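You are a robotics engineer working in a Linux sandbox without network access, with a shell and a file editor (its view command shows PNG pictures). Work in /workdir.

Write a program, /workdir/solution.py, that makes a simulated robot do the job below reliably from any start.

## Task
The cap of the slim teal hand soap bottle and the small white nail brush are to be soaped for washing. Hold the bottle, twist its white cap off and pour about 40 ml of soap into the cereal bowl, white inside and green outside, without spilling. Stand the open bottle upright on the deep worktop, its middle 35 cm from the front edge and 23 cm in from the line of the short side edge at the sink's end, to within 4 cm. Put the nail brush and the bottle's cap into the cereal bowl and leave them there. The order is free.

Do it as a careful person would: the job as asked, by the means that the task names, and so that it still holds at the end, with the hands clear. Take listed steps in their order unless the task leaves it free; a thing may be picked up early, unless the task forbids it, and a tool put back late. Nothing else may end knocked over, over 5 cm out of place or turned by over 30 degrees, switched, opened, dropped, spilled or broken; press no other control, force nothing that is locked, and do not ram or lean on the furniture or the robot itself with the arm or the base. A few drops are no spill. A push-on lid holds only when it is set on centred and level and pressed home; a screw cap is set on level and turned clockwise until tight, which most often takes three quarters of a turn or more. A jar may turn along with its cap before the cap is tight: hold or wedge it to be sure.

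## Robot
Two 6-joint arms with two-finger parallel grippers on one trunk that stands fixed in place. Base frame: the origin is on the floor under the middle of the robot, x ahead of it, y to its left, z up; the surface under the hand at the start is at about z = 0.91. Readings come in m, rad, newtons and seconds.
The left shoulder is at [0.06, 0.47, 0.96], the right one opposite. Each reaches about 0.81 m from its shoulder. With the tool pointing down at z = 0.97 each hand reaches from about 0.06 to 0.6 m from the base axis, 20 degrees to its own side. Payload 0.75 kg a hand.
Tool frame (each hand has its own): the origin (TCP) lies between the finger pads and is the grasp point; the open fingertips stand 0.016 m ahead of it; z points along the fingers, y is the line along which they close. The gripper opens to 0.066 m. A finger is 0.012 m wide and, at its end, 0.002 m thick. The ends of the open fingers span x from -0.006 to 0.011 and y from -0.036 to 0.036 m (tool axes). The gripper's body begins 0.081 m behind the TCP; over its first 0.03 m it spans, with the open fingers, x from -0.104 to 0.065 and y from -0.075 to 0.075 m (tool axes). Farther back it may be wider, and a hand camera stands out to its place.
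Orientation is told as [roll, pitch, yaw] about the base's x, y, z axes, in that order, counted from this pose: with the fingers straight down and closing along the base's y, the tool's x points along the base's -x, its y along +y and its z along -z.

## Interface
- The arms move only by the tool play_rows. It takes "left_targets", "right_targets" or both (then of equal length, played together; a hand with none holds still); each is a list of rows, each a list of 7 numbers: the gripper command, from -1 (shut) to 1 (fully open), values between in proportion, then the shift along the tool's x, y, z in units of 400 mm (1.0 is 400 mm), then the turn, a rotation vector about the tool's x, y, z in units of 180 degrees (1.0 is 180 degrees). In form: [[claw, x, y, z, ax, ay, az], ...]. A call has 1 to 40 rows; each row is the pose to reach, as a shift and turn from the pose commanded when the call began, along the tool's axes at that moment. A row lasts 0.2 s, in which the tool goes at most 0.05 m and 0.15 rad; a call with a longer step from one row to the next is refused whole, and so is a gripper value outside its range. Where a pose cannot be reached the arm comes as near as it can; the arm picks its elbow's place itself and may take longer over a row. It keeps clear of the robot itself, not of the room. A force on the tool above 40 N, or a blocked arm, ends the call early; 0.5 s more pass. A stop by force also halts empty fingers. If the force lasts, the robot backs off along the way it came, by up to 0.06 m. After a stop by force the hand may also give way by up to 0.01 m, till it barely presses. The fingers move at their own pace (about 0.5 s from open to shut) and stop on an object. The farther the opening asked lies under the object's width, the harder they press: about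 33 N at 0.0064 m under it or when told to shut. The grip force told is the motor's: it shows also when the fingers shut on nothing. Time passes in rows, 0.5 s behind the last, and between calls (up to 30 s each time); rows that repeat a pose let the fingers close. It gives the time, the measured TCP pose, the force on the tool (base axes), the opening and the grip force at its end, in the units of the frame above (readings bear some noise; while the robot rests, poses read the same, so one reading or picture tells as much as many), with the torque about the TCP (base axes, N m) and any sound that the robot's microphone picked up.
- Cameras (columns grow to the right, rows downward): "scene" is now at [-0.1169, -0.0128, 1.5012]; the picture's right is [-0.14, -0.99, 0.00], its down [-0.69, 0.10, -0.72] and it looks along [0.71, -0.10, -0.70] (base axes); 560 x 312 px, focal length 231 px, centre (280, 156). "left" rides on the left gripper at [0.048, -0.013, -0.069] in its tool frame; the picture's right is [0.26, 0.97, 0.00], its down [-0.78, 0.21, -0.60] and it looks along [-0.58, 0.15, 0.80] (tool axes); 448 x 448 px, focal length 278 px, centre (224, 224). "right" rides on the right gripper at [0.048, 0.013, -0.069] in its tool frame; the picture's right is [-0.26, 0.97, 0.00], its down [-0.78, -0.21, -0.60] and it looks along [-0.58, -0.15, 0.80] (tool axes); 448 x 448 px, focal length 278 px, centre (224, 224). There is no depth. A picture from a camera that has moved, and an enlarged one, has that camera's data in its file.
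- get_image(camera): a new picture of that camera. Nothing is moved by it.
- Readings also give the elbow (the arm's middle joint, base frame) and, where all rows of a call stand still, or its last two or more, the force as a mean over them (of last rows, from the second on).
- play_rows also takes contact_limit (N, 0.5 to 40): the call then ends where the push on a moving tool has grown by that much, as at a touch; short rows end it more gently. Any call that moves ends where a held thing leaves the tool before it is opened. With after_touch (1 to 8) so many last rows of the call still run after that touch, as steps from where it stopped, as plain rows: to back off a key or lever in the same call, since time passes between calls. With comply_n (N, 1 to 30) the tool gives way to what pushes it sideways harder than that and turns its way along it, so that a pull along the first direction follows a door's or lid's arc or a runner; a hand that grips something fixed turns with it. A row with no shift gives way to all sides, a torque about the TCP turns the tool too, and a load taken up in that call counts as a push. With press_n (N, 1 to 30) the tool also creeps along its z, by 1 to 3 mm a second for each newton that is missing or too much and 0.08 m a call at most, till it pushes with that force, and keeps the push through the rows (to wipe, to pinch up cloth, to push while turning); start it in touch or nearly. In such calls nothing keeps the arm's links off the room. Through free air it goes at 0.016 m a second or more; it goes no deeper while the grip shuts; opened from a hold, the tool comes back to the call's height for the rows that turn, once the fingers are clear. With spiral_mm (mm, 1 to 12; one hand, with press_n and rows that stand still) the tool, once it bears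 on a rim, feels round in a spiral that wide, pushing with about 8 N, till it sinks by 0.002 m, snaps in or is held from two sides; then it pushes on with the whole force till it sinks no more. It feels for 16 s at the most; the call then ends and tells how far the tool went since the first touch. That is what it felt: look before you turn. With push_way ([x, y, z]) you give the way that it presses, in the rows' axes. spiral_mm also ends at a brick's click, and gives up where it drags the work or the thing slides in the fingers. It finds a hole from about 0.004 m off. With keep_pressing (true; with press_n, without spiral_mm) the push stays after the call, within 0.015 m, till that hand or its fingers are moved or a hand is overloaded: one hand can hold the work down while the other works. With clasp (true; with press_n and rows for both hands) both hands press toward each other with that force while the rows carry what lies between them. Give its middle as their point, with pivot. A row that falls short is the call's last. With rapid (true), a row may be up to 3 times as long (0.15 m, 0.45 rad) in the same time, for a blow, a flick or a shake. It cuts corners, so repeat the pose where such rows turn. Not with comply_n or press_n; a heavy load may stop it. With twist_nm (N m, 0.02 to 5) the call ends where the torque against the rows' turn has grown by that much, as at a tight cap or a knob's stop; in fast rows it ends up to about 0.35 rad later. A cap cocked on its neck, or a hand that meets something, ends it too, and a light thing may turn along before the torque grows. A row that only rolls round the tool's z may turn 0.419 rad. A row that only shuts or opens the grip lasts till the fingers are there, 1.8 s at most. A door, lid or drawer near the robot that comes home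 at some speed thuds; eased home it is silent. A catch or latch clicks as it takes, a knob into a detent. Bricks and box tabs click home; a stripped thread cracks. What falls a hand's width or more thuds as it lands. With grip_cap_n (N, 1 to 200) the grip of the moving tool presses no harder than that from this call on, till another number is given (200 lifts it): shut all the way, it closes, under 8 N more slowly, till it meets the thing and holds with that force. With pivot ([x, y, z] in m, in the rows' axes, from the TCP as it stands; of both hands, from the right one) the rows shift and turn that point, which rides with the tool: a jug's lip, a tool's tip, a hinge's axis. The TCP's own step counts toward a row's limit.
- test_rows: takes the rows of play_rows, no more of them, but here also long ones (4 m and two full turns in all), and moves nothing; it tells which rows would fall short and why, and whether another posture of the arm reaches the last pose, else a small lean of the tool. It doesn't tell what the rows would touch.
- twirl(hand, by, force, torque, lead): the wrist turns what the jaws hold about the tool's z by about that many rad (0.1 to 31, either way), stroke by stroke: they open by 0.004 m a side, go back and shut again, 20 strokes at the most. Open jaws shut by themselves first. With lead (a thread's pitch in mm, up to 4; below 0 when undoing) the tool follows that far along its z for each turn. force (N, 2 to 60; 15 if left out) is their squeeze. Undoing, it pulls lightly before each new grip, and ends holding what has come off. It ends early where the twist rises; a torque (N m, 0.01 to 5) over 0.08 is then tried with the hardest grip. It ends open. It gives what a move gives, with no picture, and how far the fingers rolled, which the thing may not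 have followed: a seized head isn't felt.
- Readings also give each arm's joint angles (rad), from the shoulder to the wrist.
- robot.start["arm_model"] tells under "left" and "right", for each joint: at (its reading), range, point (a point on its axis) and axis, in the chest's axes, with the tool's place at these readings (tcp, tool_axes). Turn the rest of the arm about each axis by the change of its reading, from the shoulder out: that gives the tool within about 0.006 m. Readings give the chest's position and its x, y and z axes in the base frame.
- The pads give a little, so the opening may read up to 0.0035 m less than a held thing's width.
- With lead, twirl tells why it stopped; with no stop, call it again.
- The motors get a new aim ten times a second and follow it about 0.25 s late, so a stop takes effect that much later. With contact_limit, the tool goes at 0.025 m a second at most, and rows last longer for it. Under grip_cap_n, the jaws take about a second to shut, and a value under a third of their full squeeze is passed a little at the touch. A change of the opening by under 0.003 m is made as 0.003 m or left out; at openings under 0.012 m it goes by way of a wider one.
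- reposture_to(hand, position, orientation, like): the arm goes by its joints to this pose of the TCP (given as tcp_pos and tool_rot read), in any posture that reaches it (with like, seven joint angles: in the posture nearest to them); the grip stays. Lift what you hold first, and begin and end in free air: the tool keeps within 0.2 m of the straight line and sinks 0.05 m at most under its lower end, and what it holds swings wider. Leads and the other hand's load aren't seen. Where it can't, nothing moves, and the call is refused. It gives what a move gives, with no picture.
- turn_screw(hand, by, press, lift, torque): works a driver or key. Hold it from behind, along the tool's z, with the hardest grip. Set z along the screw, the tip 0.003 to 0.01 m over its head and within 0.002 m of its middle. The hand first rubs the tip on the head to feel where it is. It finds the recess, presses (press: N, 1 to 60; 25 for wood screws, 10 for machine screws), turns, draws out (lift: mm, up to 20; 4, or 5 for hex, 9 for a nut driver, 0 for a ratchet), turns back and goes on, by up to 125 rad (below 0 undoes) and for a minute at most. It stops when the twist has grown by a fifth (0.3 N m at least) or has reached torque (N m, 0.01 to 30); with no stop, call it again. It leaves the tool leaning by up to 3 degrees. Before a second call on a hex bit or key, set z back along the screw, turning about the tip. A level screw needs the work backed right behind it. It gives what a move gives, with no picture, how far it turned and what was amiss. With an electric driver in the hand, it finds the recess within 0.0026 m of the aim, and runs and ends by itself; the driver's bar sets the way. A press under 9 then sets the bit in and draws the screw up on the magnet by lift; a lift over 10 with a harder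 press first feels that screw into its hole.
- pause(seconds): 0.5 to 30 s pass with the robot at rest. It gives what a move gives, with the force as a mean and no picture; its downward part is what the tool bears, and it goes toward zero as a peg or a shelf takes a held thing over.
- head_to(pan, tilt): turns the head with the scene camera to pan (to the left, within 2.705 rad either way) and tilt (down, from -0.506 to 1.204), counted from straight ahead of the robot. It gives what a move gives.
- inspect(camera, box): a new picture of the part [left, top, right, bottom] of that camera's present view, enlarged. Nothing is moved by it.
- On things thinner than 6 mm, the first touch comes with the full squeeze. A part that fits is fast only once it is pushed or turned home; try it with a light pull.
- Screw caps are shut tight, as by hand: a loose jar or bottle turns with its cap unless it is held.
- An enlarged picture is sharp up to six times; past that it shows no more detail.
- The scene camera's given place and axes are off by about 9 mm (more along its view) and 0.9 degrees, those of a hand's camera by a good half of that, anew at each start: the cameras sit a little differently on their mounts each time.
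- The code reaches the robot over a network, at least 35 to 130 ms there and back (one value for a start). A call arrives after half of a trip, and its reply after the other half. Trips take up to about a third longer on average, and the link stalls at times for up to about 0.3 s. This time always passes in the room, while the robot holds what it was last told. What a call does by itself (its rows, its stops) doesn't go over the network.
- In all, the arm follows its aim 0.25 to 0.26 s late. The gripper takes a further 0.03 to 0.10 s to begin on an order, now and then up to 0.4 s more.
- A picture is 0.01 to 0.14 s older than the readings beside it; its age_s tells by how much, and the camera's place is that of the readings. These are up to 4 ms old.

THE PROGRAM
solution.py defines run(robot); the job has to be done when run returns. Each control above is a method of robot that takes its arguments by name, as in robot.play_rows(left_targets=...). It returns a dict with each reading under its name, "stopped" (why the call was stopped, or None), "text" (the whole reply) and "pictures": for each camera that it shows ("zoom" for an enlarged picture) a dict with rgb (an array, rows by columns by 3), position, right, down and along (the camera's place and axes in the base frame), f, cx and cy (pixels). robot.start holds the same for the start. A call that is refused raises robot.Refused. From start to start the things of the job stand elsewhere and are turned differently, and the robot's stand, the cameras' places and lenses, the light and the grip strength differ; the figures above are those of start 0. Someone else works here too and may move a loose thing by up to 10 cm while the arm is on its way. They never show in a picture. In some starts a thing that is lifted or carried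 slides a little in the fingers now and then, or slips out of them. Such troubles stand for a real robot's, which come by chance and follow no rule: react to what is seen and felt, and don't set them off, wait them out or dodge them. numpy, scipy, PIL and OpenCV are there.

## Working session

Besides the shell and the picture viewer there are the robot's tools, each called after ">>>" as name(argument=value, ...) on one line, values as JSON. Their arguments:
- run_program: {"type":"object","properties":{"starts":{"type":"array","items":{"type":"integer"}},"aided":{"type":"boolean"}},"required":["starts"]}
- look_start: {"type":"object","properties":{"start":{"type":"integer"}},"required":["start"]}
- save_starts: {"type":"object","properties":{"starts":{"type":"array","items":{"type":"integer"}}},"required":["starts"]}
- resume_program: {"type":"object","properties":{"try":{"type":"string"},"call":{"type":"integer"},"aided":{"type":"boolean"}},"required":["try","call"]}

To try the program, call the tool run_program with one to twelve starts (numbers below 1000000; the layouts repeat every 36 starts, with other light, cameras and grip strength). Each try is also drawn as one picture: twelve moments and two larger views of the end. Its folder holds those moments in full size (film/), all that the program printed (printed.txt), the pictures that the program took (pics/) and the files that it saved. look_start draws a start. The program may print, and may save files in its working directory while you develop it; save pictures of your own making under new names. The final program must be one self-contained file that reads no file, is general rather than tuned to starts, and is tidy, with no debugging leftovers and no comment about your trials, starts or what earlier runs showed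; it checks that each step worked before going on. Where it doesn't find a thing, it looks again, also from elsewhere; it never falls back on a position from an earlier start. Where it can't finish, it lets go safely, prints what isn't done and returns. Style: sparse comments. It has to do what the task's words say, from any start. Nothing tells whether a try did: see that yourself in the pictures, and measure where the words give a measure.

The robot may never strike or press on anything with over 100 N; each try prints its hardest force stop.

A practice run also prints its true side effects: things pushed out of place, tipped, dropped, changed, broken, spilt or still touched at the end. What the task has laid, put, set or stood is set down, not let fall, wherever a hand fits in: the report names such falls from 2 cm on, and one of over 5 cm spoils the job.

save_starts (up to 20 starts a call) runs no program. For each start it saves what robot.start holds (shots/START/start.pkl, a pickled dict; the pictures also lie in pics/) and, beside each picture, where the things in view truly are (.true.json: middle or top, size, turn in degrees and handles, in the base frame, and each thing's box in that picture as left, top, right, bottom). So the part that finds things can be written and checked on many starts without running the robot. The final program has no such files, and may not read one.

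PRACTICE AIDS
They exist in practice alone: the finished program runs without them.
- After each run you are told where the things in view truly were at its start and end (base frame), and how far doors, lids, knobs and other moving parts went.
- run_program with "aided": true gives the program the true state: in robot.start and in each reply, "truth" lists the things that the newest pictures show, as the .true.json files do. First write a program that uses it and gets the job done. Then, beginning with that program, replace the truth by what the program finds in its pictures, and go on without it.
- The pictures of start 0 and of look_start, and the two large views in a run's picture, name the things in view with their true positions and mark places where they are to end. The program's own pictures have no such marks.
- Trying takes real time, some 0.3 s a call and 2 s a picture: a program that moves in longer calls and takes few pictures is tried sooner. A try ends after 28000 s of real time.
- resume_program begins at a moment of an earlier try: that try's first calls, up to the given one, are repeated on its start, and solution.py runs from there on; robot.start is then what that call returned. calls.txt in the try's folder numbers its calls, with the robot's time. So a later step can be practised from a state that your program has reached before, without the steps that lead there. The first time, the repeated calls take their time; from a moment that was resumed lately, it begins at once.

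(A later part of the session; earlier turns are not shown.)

```bash
cd /workdir; sed -n '/> pick nail/,$p' runs/024_start2/dev.txt | cut -c1-260 | head -40; echo; sed -n '/> pick bottle/,/## Trouble/p' runs/024_start11/dev.txt | head -22 | cut -c1-330; echo ...; sed -n '/> pick nail/,$p' runs/024_start11/dev.txt | cut -c1-150 | head -50
```

```text
[282 303.3] > pick nail brush left 
[284 316.0]    grip left 0.054 0.0538 lag [-1.  1.  7.]
[287 320.8]    respot nail brush hand OK score 0.43 share 0.52 shift [-3. -7.] err [-1. -5.] yaw -2
[291 323.1]    respot nail brush hand OK score 0.46 share 0.56 shift [-2. -0.] err [-3. -6.] yaw 3
[293 326.0]    grip left 0.0 0.0271 lag [-0. -1. -0.]
[294 327.1] > put_down nail brush 0.72
[295 329.8] !! play_rows stopped in row 5 (left hand): the held thing left the tool; the commanded pose is now the measured one None ["left joints allow a turn about the tool's z of: [5.236, -0.698]", 'stopped in row 5 (left hand): the held thing left the tool
[295 329.8]    width left nail brush 0.0271 -> 0.0
[295 329.8] ## Trouble in putting the nail brush in the bowl: the left arm stopped short (stopped in row 5 (left hand): the held thing left the tool; the commanded pose is now the measured one)
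[296 331.8]    grip left 0.054 0.054 lag [1. 0. 0.]
[298 332.5]    MOVED nail brush [0.35, 0.166, 0.929] -> [0.39, 0.215, 0.924] yaw -81.0 43.0 tilt 90
[298 332.5]    spot nail brush head no score 0.33 share 0.22 shift [48. 59.] err [6. 3.] yaw 5
[299 332.5]    spot nail brush head no score 0.40 share 0.42 shift [42. 61.] err [1. 4.] yaw -6
[301 332.5]    spot nail brush head no score 0.63 share 0.56 shift [-4. -3.] err [145. 240.] yaw 42
[302 332.5]    spot nail brush head no score 0.33 share 0.46 shift [18. 22.] err [299.  40.] yaw 47
[303 332.5]    spot nail brush head no score 0.32 share 0.45 shift [2. 1.] err [299.  40.] yaw 47
[304 332.5]    spot nail brush head no score 0.38 share 0.43 shift [-8. -6.] err [-0.  4.] yaw -6
[306 338.0]    spot nail brush head OK score 0.62 share 0.51 shift [36. 61.] err [-6.  4.] yaw -0
[308 338.0] > sink nail brush
[309 338.0] > pick nail brush left 
[310 342.5]    grip left 0.054 0.054 lag [-0.  0.  4.]
[313 345.4]    respot nail brush hand no score 0.29 share 0.43 shift [-1. -2.] err [-6.  3.] yaw -0
[318 348.0]    respot nail brush hand OK score 0.35 share 0.43 shift [ 1. -1.] err [-5.  4.] yaw -0
[321 351.9]    grip left 0.0 0.0355 lag [-1. -2. -0.]
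[322 353.0] > put_down nail brush 0.71
[324 355.4]    held nail brush off (tool axes) [-6.  3.  2.] tilt true/own 94 10 w 0.0353
[328 364.2]    down 16.0 lag [ 0.4 -0.4  1.2]
[329 365.4]    down 3.0 lag [ 0.6 -0.6  2.1]
[330 366.3]    down -7.0 lag [ 1.6 -0.   6.8]
[331 368.3]    grip left 0.054 0.0538 lag [ 2. -0.  7.]
[333 370.2]    left nail brush [0.381, 0.133, 0.924] yaw -138.0 tilt 90 meant [0.383 0.137 0.91 ]
[333 370.2]    spot nail brush head no score 0.25 share 0.23 shift [ 5. -2.] err [6. 1.] yaw 4
[335 375.9]    spot nail brush head no score 0.47 share 0.22 shift [12. -6.] err [14. -3.] yaw -9
[337 375.9]    spot nail brush head no score 0.54 share 0.49 shift [-3. -4.] err [154. 322.] yaw 47
[338 375.9]    spot nail brush head no score 0.47 share 0.21 shift [-1. -2.] err [ 8. -6.] yaw -12
[339 375.9]    spot nail brush head no score 0.52 share 0.34 shift [-9. -1.] err [290. 340.] yaw -51
[340 375.9]    spot nail brush head no score 0.46 share 0.24 shift [9. 5.] err [ 5. -7.] yaw -13
[342 380.0]    spot nail brush hand no score 0.39 share 0.42 shift [ 12. -21.] err [ 14. -18.] yaw -1
[342 380.0]    spot nail brush hand no score 0.64 share 0.51 shift [  9. -11.] err [166. 181.] yaw -17
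[342 380.0]    spot nail brush hand OK score 0.61 share 0.52 shift [25.  1.] err [146. 193.] yaw 51

[ 46  51.4] > pick bottle left 
[ 49  58.9]    spot bottle hand OK score 0.70 share 0.93 shift [4. 0.] err [4. 2.] yaw -2
[ 51  60.0]    grip left 0.066 0.066 lag [ 1. -1.  6.]
[ 72  72.8]    grip left 0.0 0.0283 lag [ 1. -1. -0.]
[ 73  74.2] > put_down bottle 0.95
[ 75  77.3]    held bottle off (tool axes) [-0. -3. -0.] tilt true/own 8 7 w 0.0283
[ 76  79.0] !! play_rows stopped in row 6 (left hand): the force on the tool passed its limit at 40 N (the readings are from after the stop); the commanded pose is now the measured one None ["left joints allow a turn about the tool's z of: [2.618, -3.316]", 'stops so far: 1, the hardest at 40 N', 'stopped in row 6 (left hand): t
[ 76  79.0] ## Trouble in unscrewing the cap: the left arm stopped short (stopped in row 6 (left hand): the force on the tool passed its limit at 40 N (the readings are from after the stop); the commanded pose is now the measured one)
[ 89 100.7] > pick bottle right 
[ 91 105.0]    spot bottle hand OK score 0.70 share 0.98 shift [-1. -3.] err [ 0. -0.] yaw -0
[ 92 106.1]    grip right 0.066 0.066 lag [ 2. -0. -0.]
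[ 96 108.6]    respot bottle head no score 0.04 share 0.22 shift [5. 4.] err [5. 4.] yaw 10
[ 96 108.6]    spot bottle head no score 0.19 share 0.18 shift [ 64. 108.] err [ 64. 107.] yaw -87
[104 113.8]    spot bottle head no score 0.43 share 0.45 shift [34.  3.] err [34.  3.] yaw 13
[105 113.8]    respot bottle hand OK score 0.45 share 0.72 shift [3. 0.] err [ 3. -0.] yaw 5
[107 117.3]    grip right 0.0 0.0283 lag [1. 2. 0.]
[114 128.6]    held bottle off (tool axes) [0. 1. 1.] tilt true/own 23 23 w 0.0283
[114 128.6]    seat [-1. -0.  5.] deg 1 sure 0.35
[115 129.9]    grip left 0.054 0.054 lag [-2. -1.  3.]
[120 136.3]    cap shift [-1.3  3.2  6.4] share 1.00 err [-3.  4.  2.]
[123 138.8]    cap shift [ 0.6 -0.  -0.7] share 1.00 err [-3.  4.  1.]
[127 143.8]    grip left 0.0 0.0252 lag [-0. -1.  0.]
...
[295 323.1] > pick nail brush left 
[297 333.7]    grip left 0.054 0.0539 lag [-5. -1.  2.]
[301 339.6]    respot nail brush hand OK score 0.55 share 0.65 shift [ 2. -1.] err [5. 2.] yaw 0
[305 342.6]    respot nail brush head no score 0.17 share 0.28 shift [ 3. -1.] err [8. 1.] yaw -10
[305 342.6]    spot nail brush head no score 0.36 share 0.45 shift [ 90. -88.] err [ 94. -87.] yaw 49
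[307 342.6]    respot nail brush hand no score 0.43 share 0.34 shift [-1. -0.] err [3. 2.] yaw 4
[308 342.6]    spot nail brush head no score 0.27 share 0.06 shift [-27. -24.] err [-22. -22.] yaw 65
[308 342.6] ## Trouble in putting the nail brush in the bowl: the nail brush isn't where it was
[310 344.4]    spot nail brush head no score 0.31 share 0.33 shift [9. 9.] err [14. 11.] yaw 2
[311 344.4]    spot nail brush head no score 0.31 share 0.40 shift [ 5. 12.] err [10. 14.] yaw 11
[313 344.4]    spot nail brush head no score 0.35 share 0.39 shift [-5.  0.] err [  94. -120.] yaw 51
[314 344.4]    spot nail brush head no score 0.31 share 0.41 shift [12.  9.] err [10. 14.] yaw 12
[315 344.4]    spot nail brush head no score 0.36 share 0.41 shift [-21.  21.] err [  94. -120.] yaw 51
[316 344.4]    spot nail brush head no score 0.32 share 0.47 shift [5. 1.] err [ 245. -119.] yaw 49
[320 350.8] > sink nail brush
[321 350.8] > pick nail brush left 
[322 354.9]    grip left 0.054 0.0539 lag [0. 0. 2.]
[326 360.9]    respot nail brush hand OK score 0.56 share 0.66 shift [ 2. -1.] err [5. 2.] yaw 0
[330 363.9]    respot nail brush head no score 0.17 share 0.27 shift [0. 1.] err [5. 3.] yaw -2
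[330 363.9]    spot nail brush head no score 0.36 share 0.47 shift [ 90. -87.] err [ 94. -85.] yaw 49
[332 363.9]    respot nail brush hand no score 0.41 share 0.34 shift [-1. -1.] err [4. 1.] yaw 1
[333 363.9]    spot nail brush head no score 0.27 share 0.07 shift [-28. -20.] err [-24. -18.] yaw 64
[333 363.9] ## Trouble in putting the nail brush in the bowl: the nail brush isn't where it was
[335 365.7]    spot nail brush head no score 0.31 share 0.48 shift [-3.  2.] err [2. 4.] yaw 2
[336 365.7]    spot nail brush head no score 0.31 share 0.41 shift [-3.  3.] err [1. 5.] yaw 7
[338 365.7]    spot nail brush head no score 0.35 share 0.39 shift [-5.  0.] err [  94. -120.] yaw 51
[339 365.7]    spot nail brush head no score 0.31 share 0.34 shift [ 2. -9.] err [ 9. -4.] yaw -3
[340 365.7]    spot nail brush head no score 0.36 share 0.41 shift [-21.  21.] err [  94. -120.] yaw 51
[341 365.7]    spot nail brush head no score 0.32 share 0.47 shift [5. 1.] err [ 245. -119.] yaw 49
[345 372.0] > sink nail brush
[346 372.0] > pick nail brush left 
[347 376.0]    grip left 0.054 0.0539 lag [-1. -0.  2.]
[351 382.0]    respot nail brush hand OK score 0.53 share 0.62 shift [ 2. -1.] err [5. 2.] yaw 0
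[356 385.8]    respot nail brush head no score 0.16 share 0.23 shift [ 3. -1.] err [8. 0.] yaw -11
[356 385.8]    spot nail brush head no score 0.37 share 0.46 shift [ 90. -89.] err [ 94. -87.] yaw 49
[358 385.8]    respot nail brush hand OK score 0.44 share 0.39 shift [-0. -1.] err [4. 1.] yaw 1
[361 389.4]    grip left 0.0 0.0268 lag [-1.  1. -1.]
[362 390.6] > put_down nail brush 0.69
[367 405.5]    down 16.0 lag [ 1.   0.5 -0.4]
[368 406.7]    down 3.0 lag [ 2.1 -0.1 -0.8]
[369 407.6]    down -7.0 lag [ 2.8 -1.9  5.1]
[370 409.6]    grip left 0.054 0.0538 lag [ 3. -2.  5.]
[372 411.4]    MOVED nail brush [0.489, 0.227, 0.929] -> [0.361, 0.127, 0.929] yaw -140.0 90.0 tilt 0
[372 411.4] > pick nail brush right 
[374 419.8]    grip right 0.054 0.0544 lag [-5. -2.  2.]
[377 424.9]    MOVED nail brush [0.361, 0.127, 0.929] -> [0.359, 0.215, 0.929] yaw 90.0 90.0 tilt 0
[377 424.9]    respot nail brush head no score 0.00 share 0.00 shift [ 4. -8.] err [  8. -93.] yaw 0
[377 424.9]    spot nail brush head OK score 0.78 share 0.77 shift [-3. 90.] err [1. 5.] yaw -4
[377 424.9] ## Trouble in putting the nail brush in the bowl: the nail brush has been moved
[379 426.7]    spot nail brush head no score 0.25 share 0.32 shift [-8. 71.] err [ -3. -14.] yaw -13
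```

```bash
cd /workdir; ls; wc -l src/*; cat build.sh
```

```text
__pycache__
build.sh
cal9.pkl
dev.py
e2.py
e3.py
e4.py
e5.py
e6.py
e7.py
exp1.py
held22.pkl
lay.py
layouts.pkl
lg.py
lst.py
lst2.py
mont.py
off.pkl
old
pics
runs
sc.pkl
shots
sim.py
sim0.txt
sim1.txt
solution.py
src
start0
t1.py
t10.py
t11.py
t12.py
t13.py
t14.py
t15.py
t16.py
t17.py
t18.py
t19.py
t2.py
t20.py
t21.py
t22.py
t23.py
t24.py
t25.py
t26.py
t27.py
t28.py
t29.py
t3.py
t30.py
t31.py
t32.py
t33.py
t34.py
t35.py
t4.py
t5.py
t6.py
t7.py
t8.py
t9.py
v
   194 src/a_kin.py
   147 src/b_arm.py
   195 src/c_cam.py
    38 src/d_cal.py
   137 src/e_things.py
   193 src/f_find.py
   189 src/g_room.py
   209 src/h_plan.py
   103 src/i_seek.py
   557 src/j_job.py
   134 src/x_dev.py
  2096 total
#!/bin/bash
cd /workdir; cat src/[a-k]_*.py > solution.py; [ "$1" = final ] || cat src/x_dev.py >> solution.py; python3 -m py_compile solution.py && wc -l solution.py
```

```bash
cd /workdir; cat src/j_job.py
```

```text
# ---------------------------------------------------------------- the job

SIGHTS = np.array([PARK, [0.15, -0.35, 1.85, 0.9, 0.9, -0.6], [0.3, -0.45, 1.95, 0.0, 0.45, 1.2],
                   [0.2, -0.3, 2.2, -0.9, -0.6, 0.8], [0.0, -0.5, 2.3, 0.0, -0.5, -0.5]])
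HEAD_POSES = ((0.0, 0.75), (-0.3, 0.85), (0.25, 0.65))
LEAST_WIDTH = 0.009
ML_PER_DEGREE = 10.0
ATTEMPTS = 6


class Spout:
    """Tips the held bottle with its lip over the bowl."""

    def __init__(self, body, bottle, bowl, style):
        self.body, self.bottle, self.bowl, self.style = body, bottle, bowl, style
        self.tilt = 0.0

    def poses(self, tilts):
        return pouring(self.bowl, self.bottle.hold, self.style, tilts)

    def tip(self, tilt, step=0.04):
        hand, arm = self.bottle.hand, self.body.arms[self.bottle.hand]
        tilts = np.linspace(self.tilt, tilt, int(abs(tilt - self.tilt) / step) + 2)[1:]
        back = self.poses(np.linspace(tilt, 0, 8))
        self.tilt, arm.way_out = tilt, [back[k] for k in range(1, 8) if tilt > 0]
        self.body.play(hand, solve_arm(hand, self.poses(tilts), arm.aim[4]))


class Job:
    def __init__(self, robot):
        self.body = Body(robot)
        self.arms, self.eyes = self.body.arms, Eyes(self.body)
        self.bowl, self.bottle, self.cap, self.brush = Bowl(), Bottle(), Cap(), Brush()
        self.room = Room(self.arms, self.bowl, [self.bottle, self.cap, self.brush])
        self.plan, self.finder = Planner(self.room, self.eyes), Finder(self.room, self.eyes)
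        self.ready = self.checked = False
        self.poured, self.flow_tilt = 0.0, 60 * DEGREE

    # ------------------------------------------------------------ getting about

    def go(self, hand, q):
        """Goes to a posture; on the way down among the things, it looks at them after every few centimetres."""
        arm = self.arms[hand]
        if arm.in_step and np.abs(q - arm.aim).max() < 1e-3:
            return
        path = self.room.route(hand, q)
        steps = np.diff(tool_at(hand, np.vstack([arm.aim, path])).p, axis=0)
        among = np.any([self.room.could_meet(hand, path, t) for t in self.room.on_worktop() if self.ready], 0)
        looks = np.ceil(np.cumsum(np.linalg.norm(steps, axis=1) * among * (steps[:, 2] < 0.002)) / 0.08)
        for k, part in enumerate(np.split(path, np.flatnonzero(np.diff(looks)) + 1)):
            if k:
                self.watch_things(hand, part)
            self.body.follow(hand, part)

    def watch_things(self, hand, path):
        """Makes sure that what stands near a path is still there; if not, the way out is upward."""
        arm = self.arms[hand]
        for thing in self.room.on_worktop():
            if not thing.astray and self.room.could_meet(hand, path, thing).any() and self.finder.moved(thing, hand):
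                thing.astray, above = True, arm.aimed().shifted(0.07 * UP)
                if track(hand, through([arm.aimed(), above]), arm.aim[4], 0.0) is not None:
                    arm.way_out = [above]
                raise Trouble(f"the {thing.name} has been moved")

    def park(self, *hands):
        for hand in sorted(hands, key=lambda h: self.bottle.hand == h):
            self.go(hand, self.plan.out_of_way(hand) if self.bottle.hand == hand else PARK)

    def leave(self, hand):
        """Backs out of a tight place."""
        arm = self.arms[hand]
        poses, arm.way_out = arm.way_out, []
        if poses:
            self.body.move(hand, *poses, step=0.015)

    # ------------------------------------------------------------ looking

    def look_from_hand(self, hand, point, yaw=None):
        way = self.plan.viewpoint(hand, point, bearing(point - SHOULDER[hand]) if yaw is None else yaw)
        if way:
            self.park(OTHER[hand])
            self.go(hand, way.joints[0])
            return self.eyes.look(hand)

    def free_hands(self):
        return [hand for hand in HANDS if not self.room.load(hand)]

    def sightings(self, thing):
        """Where it was and all over the worktop: from the head, again with the arms out of the way, from the hands."""
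        finder = self.finder
        yield thing.pose and finder.from_head(thing, thing.pose.p)
        yield (thing.astray or not thing.pose) and finder.scan(thing)
        self.park(*HANDS)
        yield thing.pose and finder.from_head(thing, thing.pose.p) or finder.scan(thing)
        places = [self.room.corner + [x, y, 0] for x, y in ((0.22, 0.15), (0.22, 0.45), (0.35, 0.3))]
        for place, hand in product(([thing.pose.p] if thing.pose else []) + places, self.free_hands()):
            view = self.look_from_hand(hand, place + 0.03 * UP)
            yield view and (finder.spot(view, thing, place, 0.06) or finder.scan(thing, view))

    def find(self, thing):
        pose = next((pose for pose in self.sightings(thing) if pose), None)
        if not pose:
            thing.pose = None
            raise Trouble(f"the {thing.name} can't be seen")
        thing.seen_at(pose)

    def review(self):
        """Follows the things on the worktop; one that doesn't show is hidden, unless its place is bare."""
        for thing in sorted(self.room.on_worktop(), key=lambda thing: not thing.astray):
            view = self.finder.close_up(thing, thing.pose.p)
            pose = self.finder.spot(view, thing, thing.pose.p, 0.04)
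            if pose:
                thing.seen_at(pose)
            elif thing.astray or self.finder.vacated(view, thing):
                thing.astray = True
                self.find(thing)
        if not self.bowl.pose:
            self.find(self.bowl)

    def confirm(self, thing, hand, found_at):
        """Makes sure that a thing stands as it did. From so near, a hand judges the bottle's distance badly."""
        finder = self.finder
        pose = thing is not self.bottle and finder.respot(self.eyes.look(hand), thing)
        if pose:
            return thing.seen_at(pose)
        pose = finder.from_head(thing, thing.pose.p, 0.08)
        if pose and min(span(pose.p, found_at), span(pose.p, thing.pose.p)) < 0.008:
            return
        if pose or thing is not self.bottle or not finder.respot(self.eyes.look(hand), thing):
            thing.astray = True
            raise Trouble(f"the {thing.name} isn't where it was")

    # ------------------------------------------------------------ getting ready

    def survey(self):
        for hand in HANDS:
            self.body.reposture(hand, PARK)
        for pan, tilt in HEAD_POSES:
            corner = find_corner(self.eyes.face(pan, tilt))
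            if corner is not None:
                break
        else:
            raise Trouble("the worktop's corner can't be seen")
        self.room.corner = corner
        for thing in (self.bowl, self.bottle, self.brush):
            thing.pose = self.finder.scan(thing)
        self.room.chart(self.eyes.whole, corner)

    def calibrate(self, hand):
        """Finds the joints' offsets and the camera's place from pictures of the room."""
        arm, shots = self.arms[hand], []
        for q in SIGHTS:
            self.go(hand, q)
            shots.append((arm.joints() - arm.zero, self.eyes.raw(hand)))
            if len(shots) == 1:
                tool = arm.reading()
        zero, turned = fit_joint_zeros(hand, shots)
        arm.aim, arm.zero = arm.aim + zero - arm.zero, zero
        self.eyes.mount[hand] = Pose(fit_mount([view for _, view in shots], tool), turned)

    def align_head(self):
        """Shifts the head's camera so that it sees the bowl where the hands see it."""
        shifts = []
        for hand in HANDS:
            view = self.bowl.pose and self.look_from_hand(hand, self.bowl.pose.p + RIM_HEIGHT * UP)
            pose = view and self.finder.spot(view, self.bowl, self.bowl.pose.p, 0.025)
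            if pose and span(pose.p, self.bowl.pose.p) < 0.025:
                shifts.append(pose.p - self.bowl.pose.p)
        shift = np.sum(shifts, 0) / (len(shifts) + 0.4) * np.ones(3)
        self.eyes.shift_head(shift)
        for thing in self.room.on_worktop():
            thing.pose = thing.pose.shifted(shift)
        self.room.chart(self.eyes.whole, self.room.corner + shift)

    def prepare(self):
        self.survey()
        for hand in HANDS:
            self.calibrate(hand)
            self.park(hand)
        self.align_head()
        self.ready = True
        for thing in (self.bowl, self.bottle, self.brush):
            if not thing.pose:
                self.find(thing)
                self.room.chart(self.eyes.whole, self.room.corner)

    # ------------------------------------------------------------ picking and placing

    def pick(self, thing, hand, options):
        body, arm, found_at = self.body, self.arms[hand], thing.pose.p
        self.park(OTHER[hand])
        picks = self.plan.picks(thing, thing.pose, hand, options)
        if picks and thing is self.bottle:
            view = self.look_from_hand(hand, thing.pose.apply(thing.middle), bearing(picks[0][0].poses.R[0, :, 2]))
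            thing.seen_at(view and self.finder.spot(view, thing, thing.pose.p, 0.04) or thing.pose)
            picks = self.plan.picks(thing, thing.pose, hand, options)
        if not picks:
            raise Trouble(f"the {hand} hand has no way to take the {thing.name}")
        way, grasp = picks[0]
        body.set_grip(hand, thing.opening)
        self.go(hand, way.joints[0])
        arm.way_out = [way.poses[0]]
        body.settle(hand, 0.003)
        for back in (0.04, 0.0):
            self.watch_things(hand, way.joints)
            self.confirm(thing, hand, found_at)
            tool = thing.pose * grasp.tool
            body.move(hand, tool.backed(back + 0.03), tool.backed(back))
            body.settle(hand)
        if not LEAST_WIDTH < body.set_grip(hand, 0.0) < 0.04:
            raise Trouble(f"the fingers didn't shut well on the {thing.name}")
        thing.hand, thing.hold, thing.held_by = hand, grasp.hold, grasp.kind
        arm.way_out = [tool.shifted(thing.lift * UP)]
        self.leave(hand)
        self.check_hold(thing)

    def check_hold(self, thing):
        if self.arms[thing.hand].width() < LEAST_WIDTH:
            raise Trouble(f"the {thing.name} has slipped out")

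    def check_seat(self):
        """Looks whether the bottle has slid in the fingers; one that has slid far has to be taken afresh."""
        bottle = self.bottle
        self.check_hold(bottle)
        hold = self.finder.hold_of(bottle)
        if not hold:
            return
        slide = np.linalg.norm(hold.apply(bottle.middle) - bottle.hold.apply(bottle.middle))
        swing = np.linalg.norm(rot_vector(hold.R @ bottle.hold.R.T))
        if slide > 0.013 or swing > 7 * DEGREE:
            bottle.hold = hold
            if slide > 0.022 or swing > 12 * DEGREE or abs(hold.inv().p[0]) > 0.015:
                bottle.held_by = None
            raise Trouble("the bottle has slid in the fingers")

    def put_down(self, thing, way):
        """Lowers a thing till the worktop holds the arm back, and lets go."""
        body, hand, arm = self.body, thing.hand, self.arms[thing.hand]
        tool = way.poses[-1].shifted(-thing.lift * UP)
        self.park(OTHER[hand])
        self.go(hand, way.joints[-1])
        arm.way_out = [way.poses[-1]]
        body.settle(hand)
        self.watch_things(hand, way.joints)
        self.check_seat() if thing is self.bottle else self.check_hold(thing)
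        for depth in (-0.016, -0.003, 0.007, 0.013, 0.019, 0.025):
            body.move(hand, tool.shifted(-depth * UP), step=0.006)
            if (arm.pose().p - arm.aimed().p)[2] > (0.0035 if depth > 0 else 0.012):
                break
        self.check_hold(thing)
        thing.pose, thing.hand = self.plan.left_at(thing, tool * thing.hold), None
        arm.way_out = [tool.shifted((0.01 - depth) * UP), way.poses[0]]
        body.set_grip(hand, thing.opening)
        self.leave(hand)

    def takers(self, thing, finish, options):
        """For each hand, the grasps with which it can finish, as {(hand, kind): score}."""
        ways = {(hand, kind): finish(hand, thing, grasp.hold)
                for hand in HANDS for kind, grasp in {g.kind: g for g in options}.items()}
        return {key: way.score for key, way in ways.items() if way}

    def relay(self, thing, options, scores):
        """A way to put a held thing down where the hand that can best finish with it can take it, or None."""
        for slack in (0.25, 2.0):
            least = max(scores.values(), default=0) - slack
            takers = [(hand, [g for g in options if scores.get((hand, g.kind), -9) > least]) for hand in HANDS]
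            way = self.plan.aside(thing.hand, thing, thing.hold, takers if scores else [(thing.hand, thing.grasps)])
            if way:
                return way

    def fetch(self, thing, finish, options):
        """Gets the thing into a hand that can finish with it, by way of the worktop if need be; gives that way."""
        for relays in range(3):
            if not thing.hand:
                self.find(thing)
            scores = self.takers(thing, finish, options)
            if not scores:
                raise Trouble(f"no hand has a way to finish with the {thing.name}")
            enough = min(max(scores.values()) - 0.3, 0.1) - relays
            if not thing.hand:
                self.pick(thing, *self.choose_pick(thing, {key for key in scores if scores[key] > enough}, scores))
            fits = thing is self.cap or any(thing.held_by == g.kind for g in options)
            way = fits and finish(thing.hand, thing, thing.hold)
            relay = not (way and way.score > enough) and self.relay(thing, options, scores)
            if way and not relay:
                return way
            if not relay:
                break
            self.put_down(thing, relay)
        raise Trouble(f"the {thing.name} can't be brought where it has to go")

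    def choose_pick(self, thing, finishing, scores):
        """A free hand and its grasps: such as can finish, or else any that lift the thing."""
        picks = [pick for hand in self.free_hands() for pick in self.plan.picks(thing, thing.pose, hand, thing.grasps)]
        if not picks:
            raise Trouble(f"no hand has a way to take the {thing.name}")

        def worth(pick):
            way, key = pick[0], (pick[0].hand, pick[1].kind)
            return min(way.score, 0.6) * 2 + (1 + 0.5 * scores[key] if key in finishing else 0) + 0.1 * way.score

        way, grasp = max(picks, key=worth)
        direct = (way.hand, grasp.kind) in finishing
        return way.hand, [g for g in thing.grasps if not direct or (way.hand, g.kind) in finishing]

    # ------------------------------------------------------------ the cap

    def reach_cap(self, hand, seat):
        """Brings the open fingers down to the cap by sight; gives the tool's pose there in the holder's frame."""
        body = self.body
        self.arms[hand].way_out = [seat.backed(0.06)]
        for reach, back in ((0.025, 0.025), (0.005, 0.01)):
            body.settle(hand)
            shift, share = fit_cap(self.eyes.look(hand), seat * CAP_GRASP.inv() * CAP_SEAT, reach)
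            if share < 0.4:
                raise Trouble("the cap can't be seen on the bottle")
            seat = seat.shifted(shift)
            body.move(hand, seat.backed(back + 0.015), seat.backed(back), step=0.008)
        return self.arms[OTHER[hand]].pose().inv() * seat

    def twist_off(self, hand, seat_in_holder):
        body, arm, holder = self.body, self.arms[hand], self.arms[OTHER[hand]]

        def rolled(angle, back=0.0):
            return (seat * Pose(np.zeros(3), turn(UP, angle))).backed(back)

        def apart():
            return (holder.pose().p - arm.pose().p) @ seat.R[:, 2]

        for stroke in range(8):
            seat = (holder.pose() * seat_in_holder).backed(min(0.001 * stroke, 0.003))
            body.move(hand, rolled(CAP_STROKE), step=0.005, angle=0.14)
            arm.way_out = [rolled(CAP_STROKE, 0.06)]
            body.settle(hand)
            if not 0.021 < body.set_grip(hand, 0.0) < 0.03:
                raise Trouble("the fingers didn't shut well on the cap")
            body.move(hand, rolled(-CAP_STROKE, 0.001), angle=0.12)
            arm.way_out = [rolled(-CAP_STROKE, 0.06)]
            if stroke >= 2:
                before = apart()
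                body.move(hand, rolled(-CAP_STROKE, 0.024), step=0.006)
                if apart() - before > 0.012 and arm.width() > 0.021:
                    return
                if arm.width() < 0.021:
                    raise Trouble("the fingers slid off the cap")
                body.move(hand, rolled(-CAP_STROKE))
            body.set_grip(hand, CAP_OPENING)
        raise Trouble("the cap doesn't come off")

    def uncap(self):
        body, bottle = self.body, self.bottle
        self.fetch(bottle, self.plan.pour, POURING_GRASPS)
        holder, hand = bottle.hand, OTHER[bottle.hand]
        way = self.plan.uncap(holder, bottle, bottle.hold)
        if not way:
            bottle.held_by = None
            raise Trouble("there is no room to unscrew the cap")
        self.park(hand)
        self.go(holder, way.joints[0])
        body.settle(holder)
        body.hold_still(holder)
        self.check_seat()
        body.set_grip(hand, 0.054)
        self.go(hand, way.poses.joints[0])
        try:
            self.twist_off(hand, self.reach_cap(hand, way.poses.poses))
        except Trouble:
            bottle.held_by = None
            raise
        bottle.lose_cap()
        self.cap.hand, self.cap.hold = hand, CAP_GRASP.inv() * CAP_SEAT
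        self.leave(hand)

    # ------------------------------------------------------------ the soap

    def soap_poured(self, spout):
        """The millilitres in the bowl while the bottle hangs over it."""
        self.check_hold(self.bottle)
        ml = self.finder.gauge(self.bottle)
        if ml is None or span(self.bowl.pose.p, spout.bowl.p) > 0.02:
            raise Trouble("the puddle can't be watched")
        return ml

    def trickle(self, spout):
        """Tips on until the dose is on its way or the soap hangs at the lip; gives the tilt up to which it ran."""
        ran_at, levels = spout.tilt, [self.poured] * 3
        while spout.tilt < POUR_TILTS[-1]:
            levels.append(self.soap_poured(spout))
            if levels[-1] > self.poured + 0.5 or levels[-1] < 2.5:
                self.poured, ran_at = levels[-1], spout.tilt
            rate, ml = np.polyfit([-3, -2, -1, 0], levels[-4:], 1)
            if max(ml + 1.7 * rate, levels[-1] + 2) > DOSE_ML or spout.tilt > ran_at + 1.6 * DEGREE:
                break
            spout.tip(spout.tilt + DEGREE * np.interp(levels[-1], [2.0, 2.5, 10, 22], [1.2, 0.7, 0.5, 0.33]))
        return ran_at

    def pour(self):
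        body, bottle = self.body, self.bottle
        self.park(*HANDS)
        self.find(self.bowl)
        way = self.fetch(bottle, self.plan.pour, POURING_GRASPS)
        self.park(OTHER[bottle.hand])
        self.go(bottle.hand, way.joints[0])
        self.watch_things(bottle.hand, way.joints)
        self.check_seat()
        spout = Spout(body, bottle, self.bowl.pose, way.poses)
        spout.tip(45 * DEGREE, 0.08)
        body.settle(bottle.hand, 0.003)
        self.poured = self.soap_poured(spout)
        for _ in range(6):
            if self.poured > DOSE_ML - 3.5:
                break
            spout.tip(self.flow_tilt - 4 * DEGREE, 0.06)
            spout.tip(self.flow_tilt, 0.02)
            ran_at = self.trickle(spout)
            spout.tip(spout.tilt - 16 * DEGREE, 0.1)
            body.call("pause", seconds=2.0)
            self.poured = self.soap_poured(spout)
            ahead = (DOSE_ML - self.poured) / ML_PER_DEGREE - (0.7 if ran_at > self.flow_tilt else 0.0)
            self.flow_tilt = min(ran_at + np.clip(ahead, 0.0, 1.0) * DEGREE, POUR_TILTS[-1])
        spout.tip(0.0, 0.08)
        body.call("pause", seconds=1.5)
        if self.poured < DOSE_ML - 5:
            raise Trouble("too little soap comes out")

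    # ------------------------------------------------------------ putting things in their places

    def goal(self):
        return self.room.corner + GOAL_FROM_CORNER

    def goal_crowded(self):
        """Whether the bottle at its place would hem in a thing that has yet to be taken."""
        return any(span(thing.pose.p, self.goal()) < 0.15 for thing in self.room.standing_things(self.bottle))

    def stand_bottle(self):
        bottle, finish = self.bottle, self.plan.to_goal
        way = bottle.hand and not self.goal_crowded() and finish(bottle.hand, bottle, bottle.hold)
        if bottle.hand and not (way and way.score > 0.1):
            relay = self.relay(bottle, BODY_GRASPS, self.takers(bottle, finish, BODY_GRASPS))
            if relay:
                return self.put_down(bottle, relay)
        self.put_down(bottle, way or self.fetch(bottle, finish, BODY_GRASPS))
        self.park(*HANDS)
        self.find(bottle)

    def sink(self, thing):
        """Lays a thing in the bowl."""
        body, finder = self.body, self.finder
        way = self.fetch(thing, self.plan.into_bowl, thing.grasps)
        hand, planned = thing.hand, self.bowl.pose.p
        self.park(OTHER[hand])
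        self.go(hand, way.joints[0])
        body.settle(hand)
        self.check_hold(thing)
        if not (finder.follow_rim(self.eyes.look(hand)) or finder.follow_rim(finder.close_up(self.bowl, planned))):
            self.bowl.astray = True
            raise Trouble("the bowl isn't where it was")
        poses = way.poses.shifted(self.bowl.pose.p - planned)
        self.arms[hand].way_out = [poses[0]]
        body.move(hand, poses[0], poses[-1].shifted(0.012 * UP))
        body.settle(hand, 0.002, 2)
        body.move(hand, poses[-1], step=0.005)
        self.check_hold(thing)
        thing.sunk_at, thing.hand, thing.pose = self.plan.sunk_at(thing, poses[-1] * thing.hold), None, None
        body.set_grip(hand, BOWL_OPENING)
        self.leave(hand)
        if not self.shows_in_bowl(thing, hand):
            thing.sunk_at = None
            raise Trouble(f"the {thing.name} doesn't show in the bowl")

    def shows_in_bowl(self, thing, hand):
        def views():
            yield self.eyes.look(hand)
            self.park(hand)
            yield self.finder.close_up(self.bowl, self.bowl.pose.p)
            for other in self.free_hands():
                yield self.look_from_hand(other, self.bowl.pose.p + 0.02 * UP)

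        return any(view and lies_in_soap(view, self.bowl.pose, thing) for view in views())

    def check_result(self):
        self.park(*HANDS)
        self.review()
        self.find(self.bottle)
        self.checked = self.bottle_placed()

    # ------------------------------------------------------------ the order of things

    def bottle_placed(self):
        bottle = self.bottle
        return not bottle.capped and not bottle.hand and bottle.pose and span(bottle.pose.p, self.goal()) < 0.032

    def undone(self):
        """What is left to do, as (words, step) pairs: those that go in order, and those that don't."""
        bottle, cap, brush = self.bottle, self.cap, self.brush
        first = [("looking round", not self.ready, self.prepare),
                 ("unscrewing the cap", bottle.capped, self.uncap),
                 ("pouring the soap", self.poured < DOSE_ML - 5, self.pour)]
        later = [("standing the bottle in its place", bottle, self.stand_bottle),
                 ("putting the cap in the bowl", cap, lambda: self.sink(cap)),
                 ("putting the nail brush in the bowl", brush, lambda: self.sink(brush))]
        later = [entry for entry in later if not (self.bottle_placed() if entry[1] is bottle else entry[1].sunk_at)]
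        later.sort(key=lambda entry: (not entry[1].hand, entry[1] is bottle and self.ready and self.goal_crowded()))
        if not later and not self.checked:
            later = [("checking the result", None, self.check_result)]
        return [(words, step) for words, due, step in first if due], [(words, step) for words, _, step in later]

    def recover(self):
        """Lets go of what isn't properly held and backs both hands out."""
        for hand in sorted(HANDS, key=lambda h: self.bottle.hand == h):
            arm, load = self.arms[hand], self.room.load(hand)
            if load and arm.width() < LEAST_WIDTH:
                thing = load[0]
                thing.pose, thing.hand, thing.astray = self.plan.left_at(thing, arm.pose() * thing.hold), None, True
            if not self.room.load(hand) and arm.opening() < BOWL_OPENING:
                self.body.set_grip(hand, 0.054)
            if not arm.in_step:
                self.body.reposture(hand, arm.joints())
            self.leave(hand)

    def withdraw(self, hand):
        """Sets down what the hand still holds and takes it out of the way."""
        load = self.room.load(hand)
        way = load and self.plan.aside(hand, *load, takers=())
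        if way:
            self.put_down(load[0], way)
        self.park(hand)

    def attempt(self, words, *steps):
        try:
            self.recover()
            for step in steps:
                step()
            return True
        except Trouble as trouble:
            print(f"Trouble in {words}: {trouble}")
            return False

    def run(self):
        failures = Counter()
        for _ in range(40):
            first, later = self.undone()
            steps = [step for step in first[:1] or later if failures[step[0]] < ATTEMPTS]
            if not steps:
                break
            words, step = min(steps, key=lambda step: failures[step[0]] // 2)
            failures[words] += not self.attempt(words, *[self.review] * self.ready, step)
        for hand in sorted(HANDS * 2, key=lambda h: self.bottle.hand != h):
            self.attempt("taking the hands away", lambda: self.withdraw(hand))
        for words, _ in sum(self.undone(), []):
            print("Not done:", words)


def run(robot):
    Job(robot).run()
```

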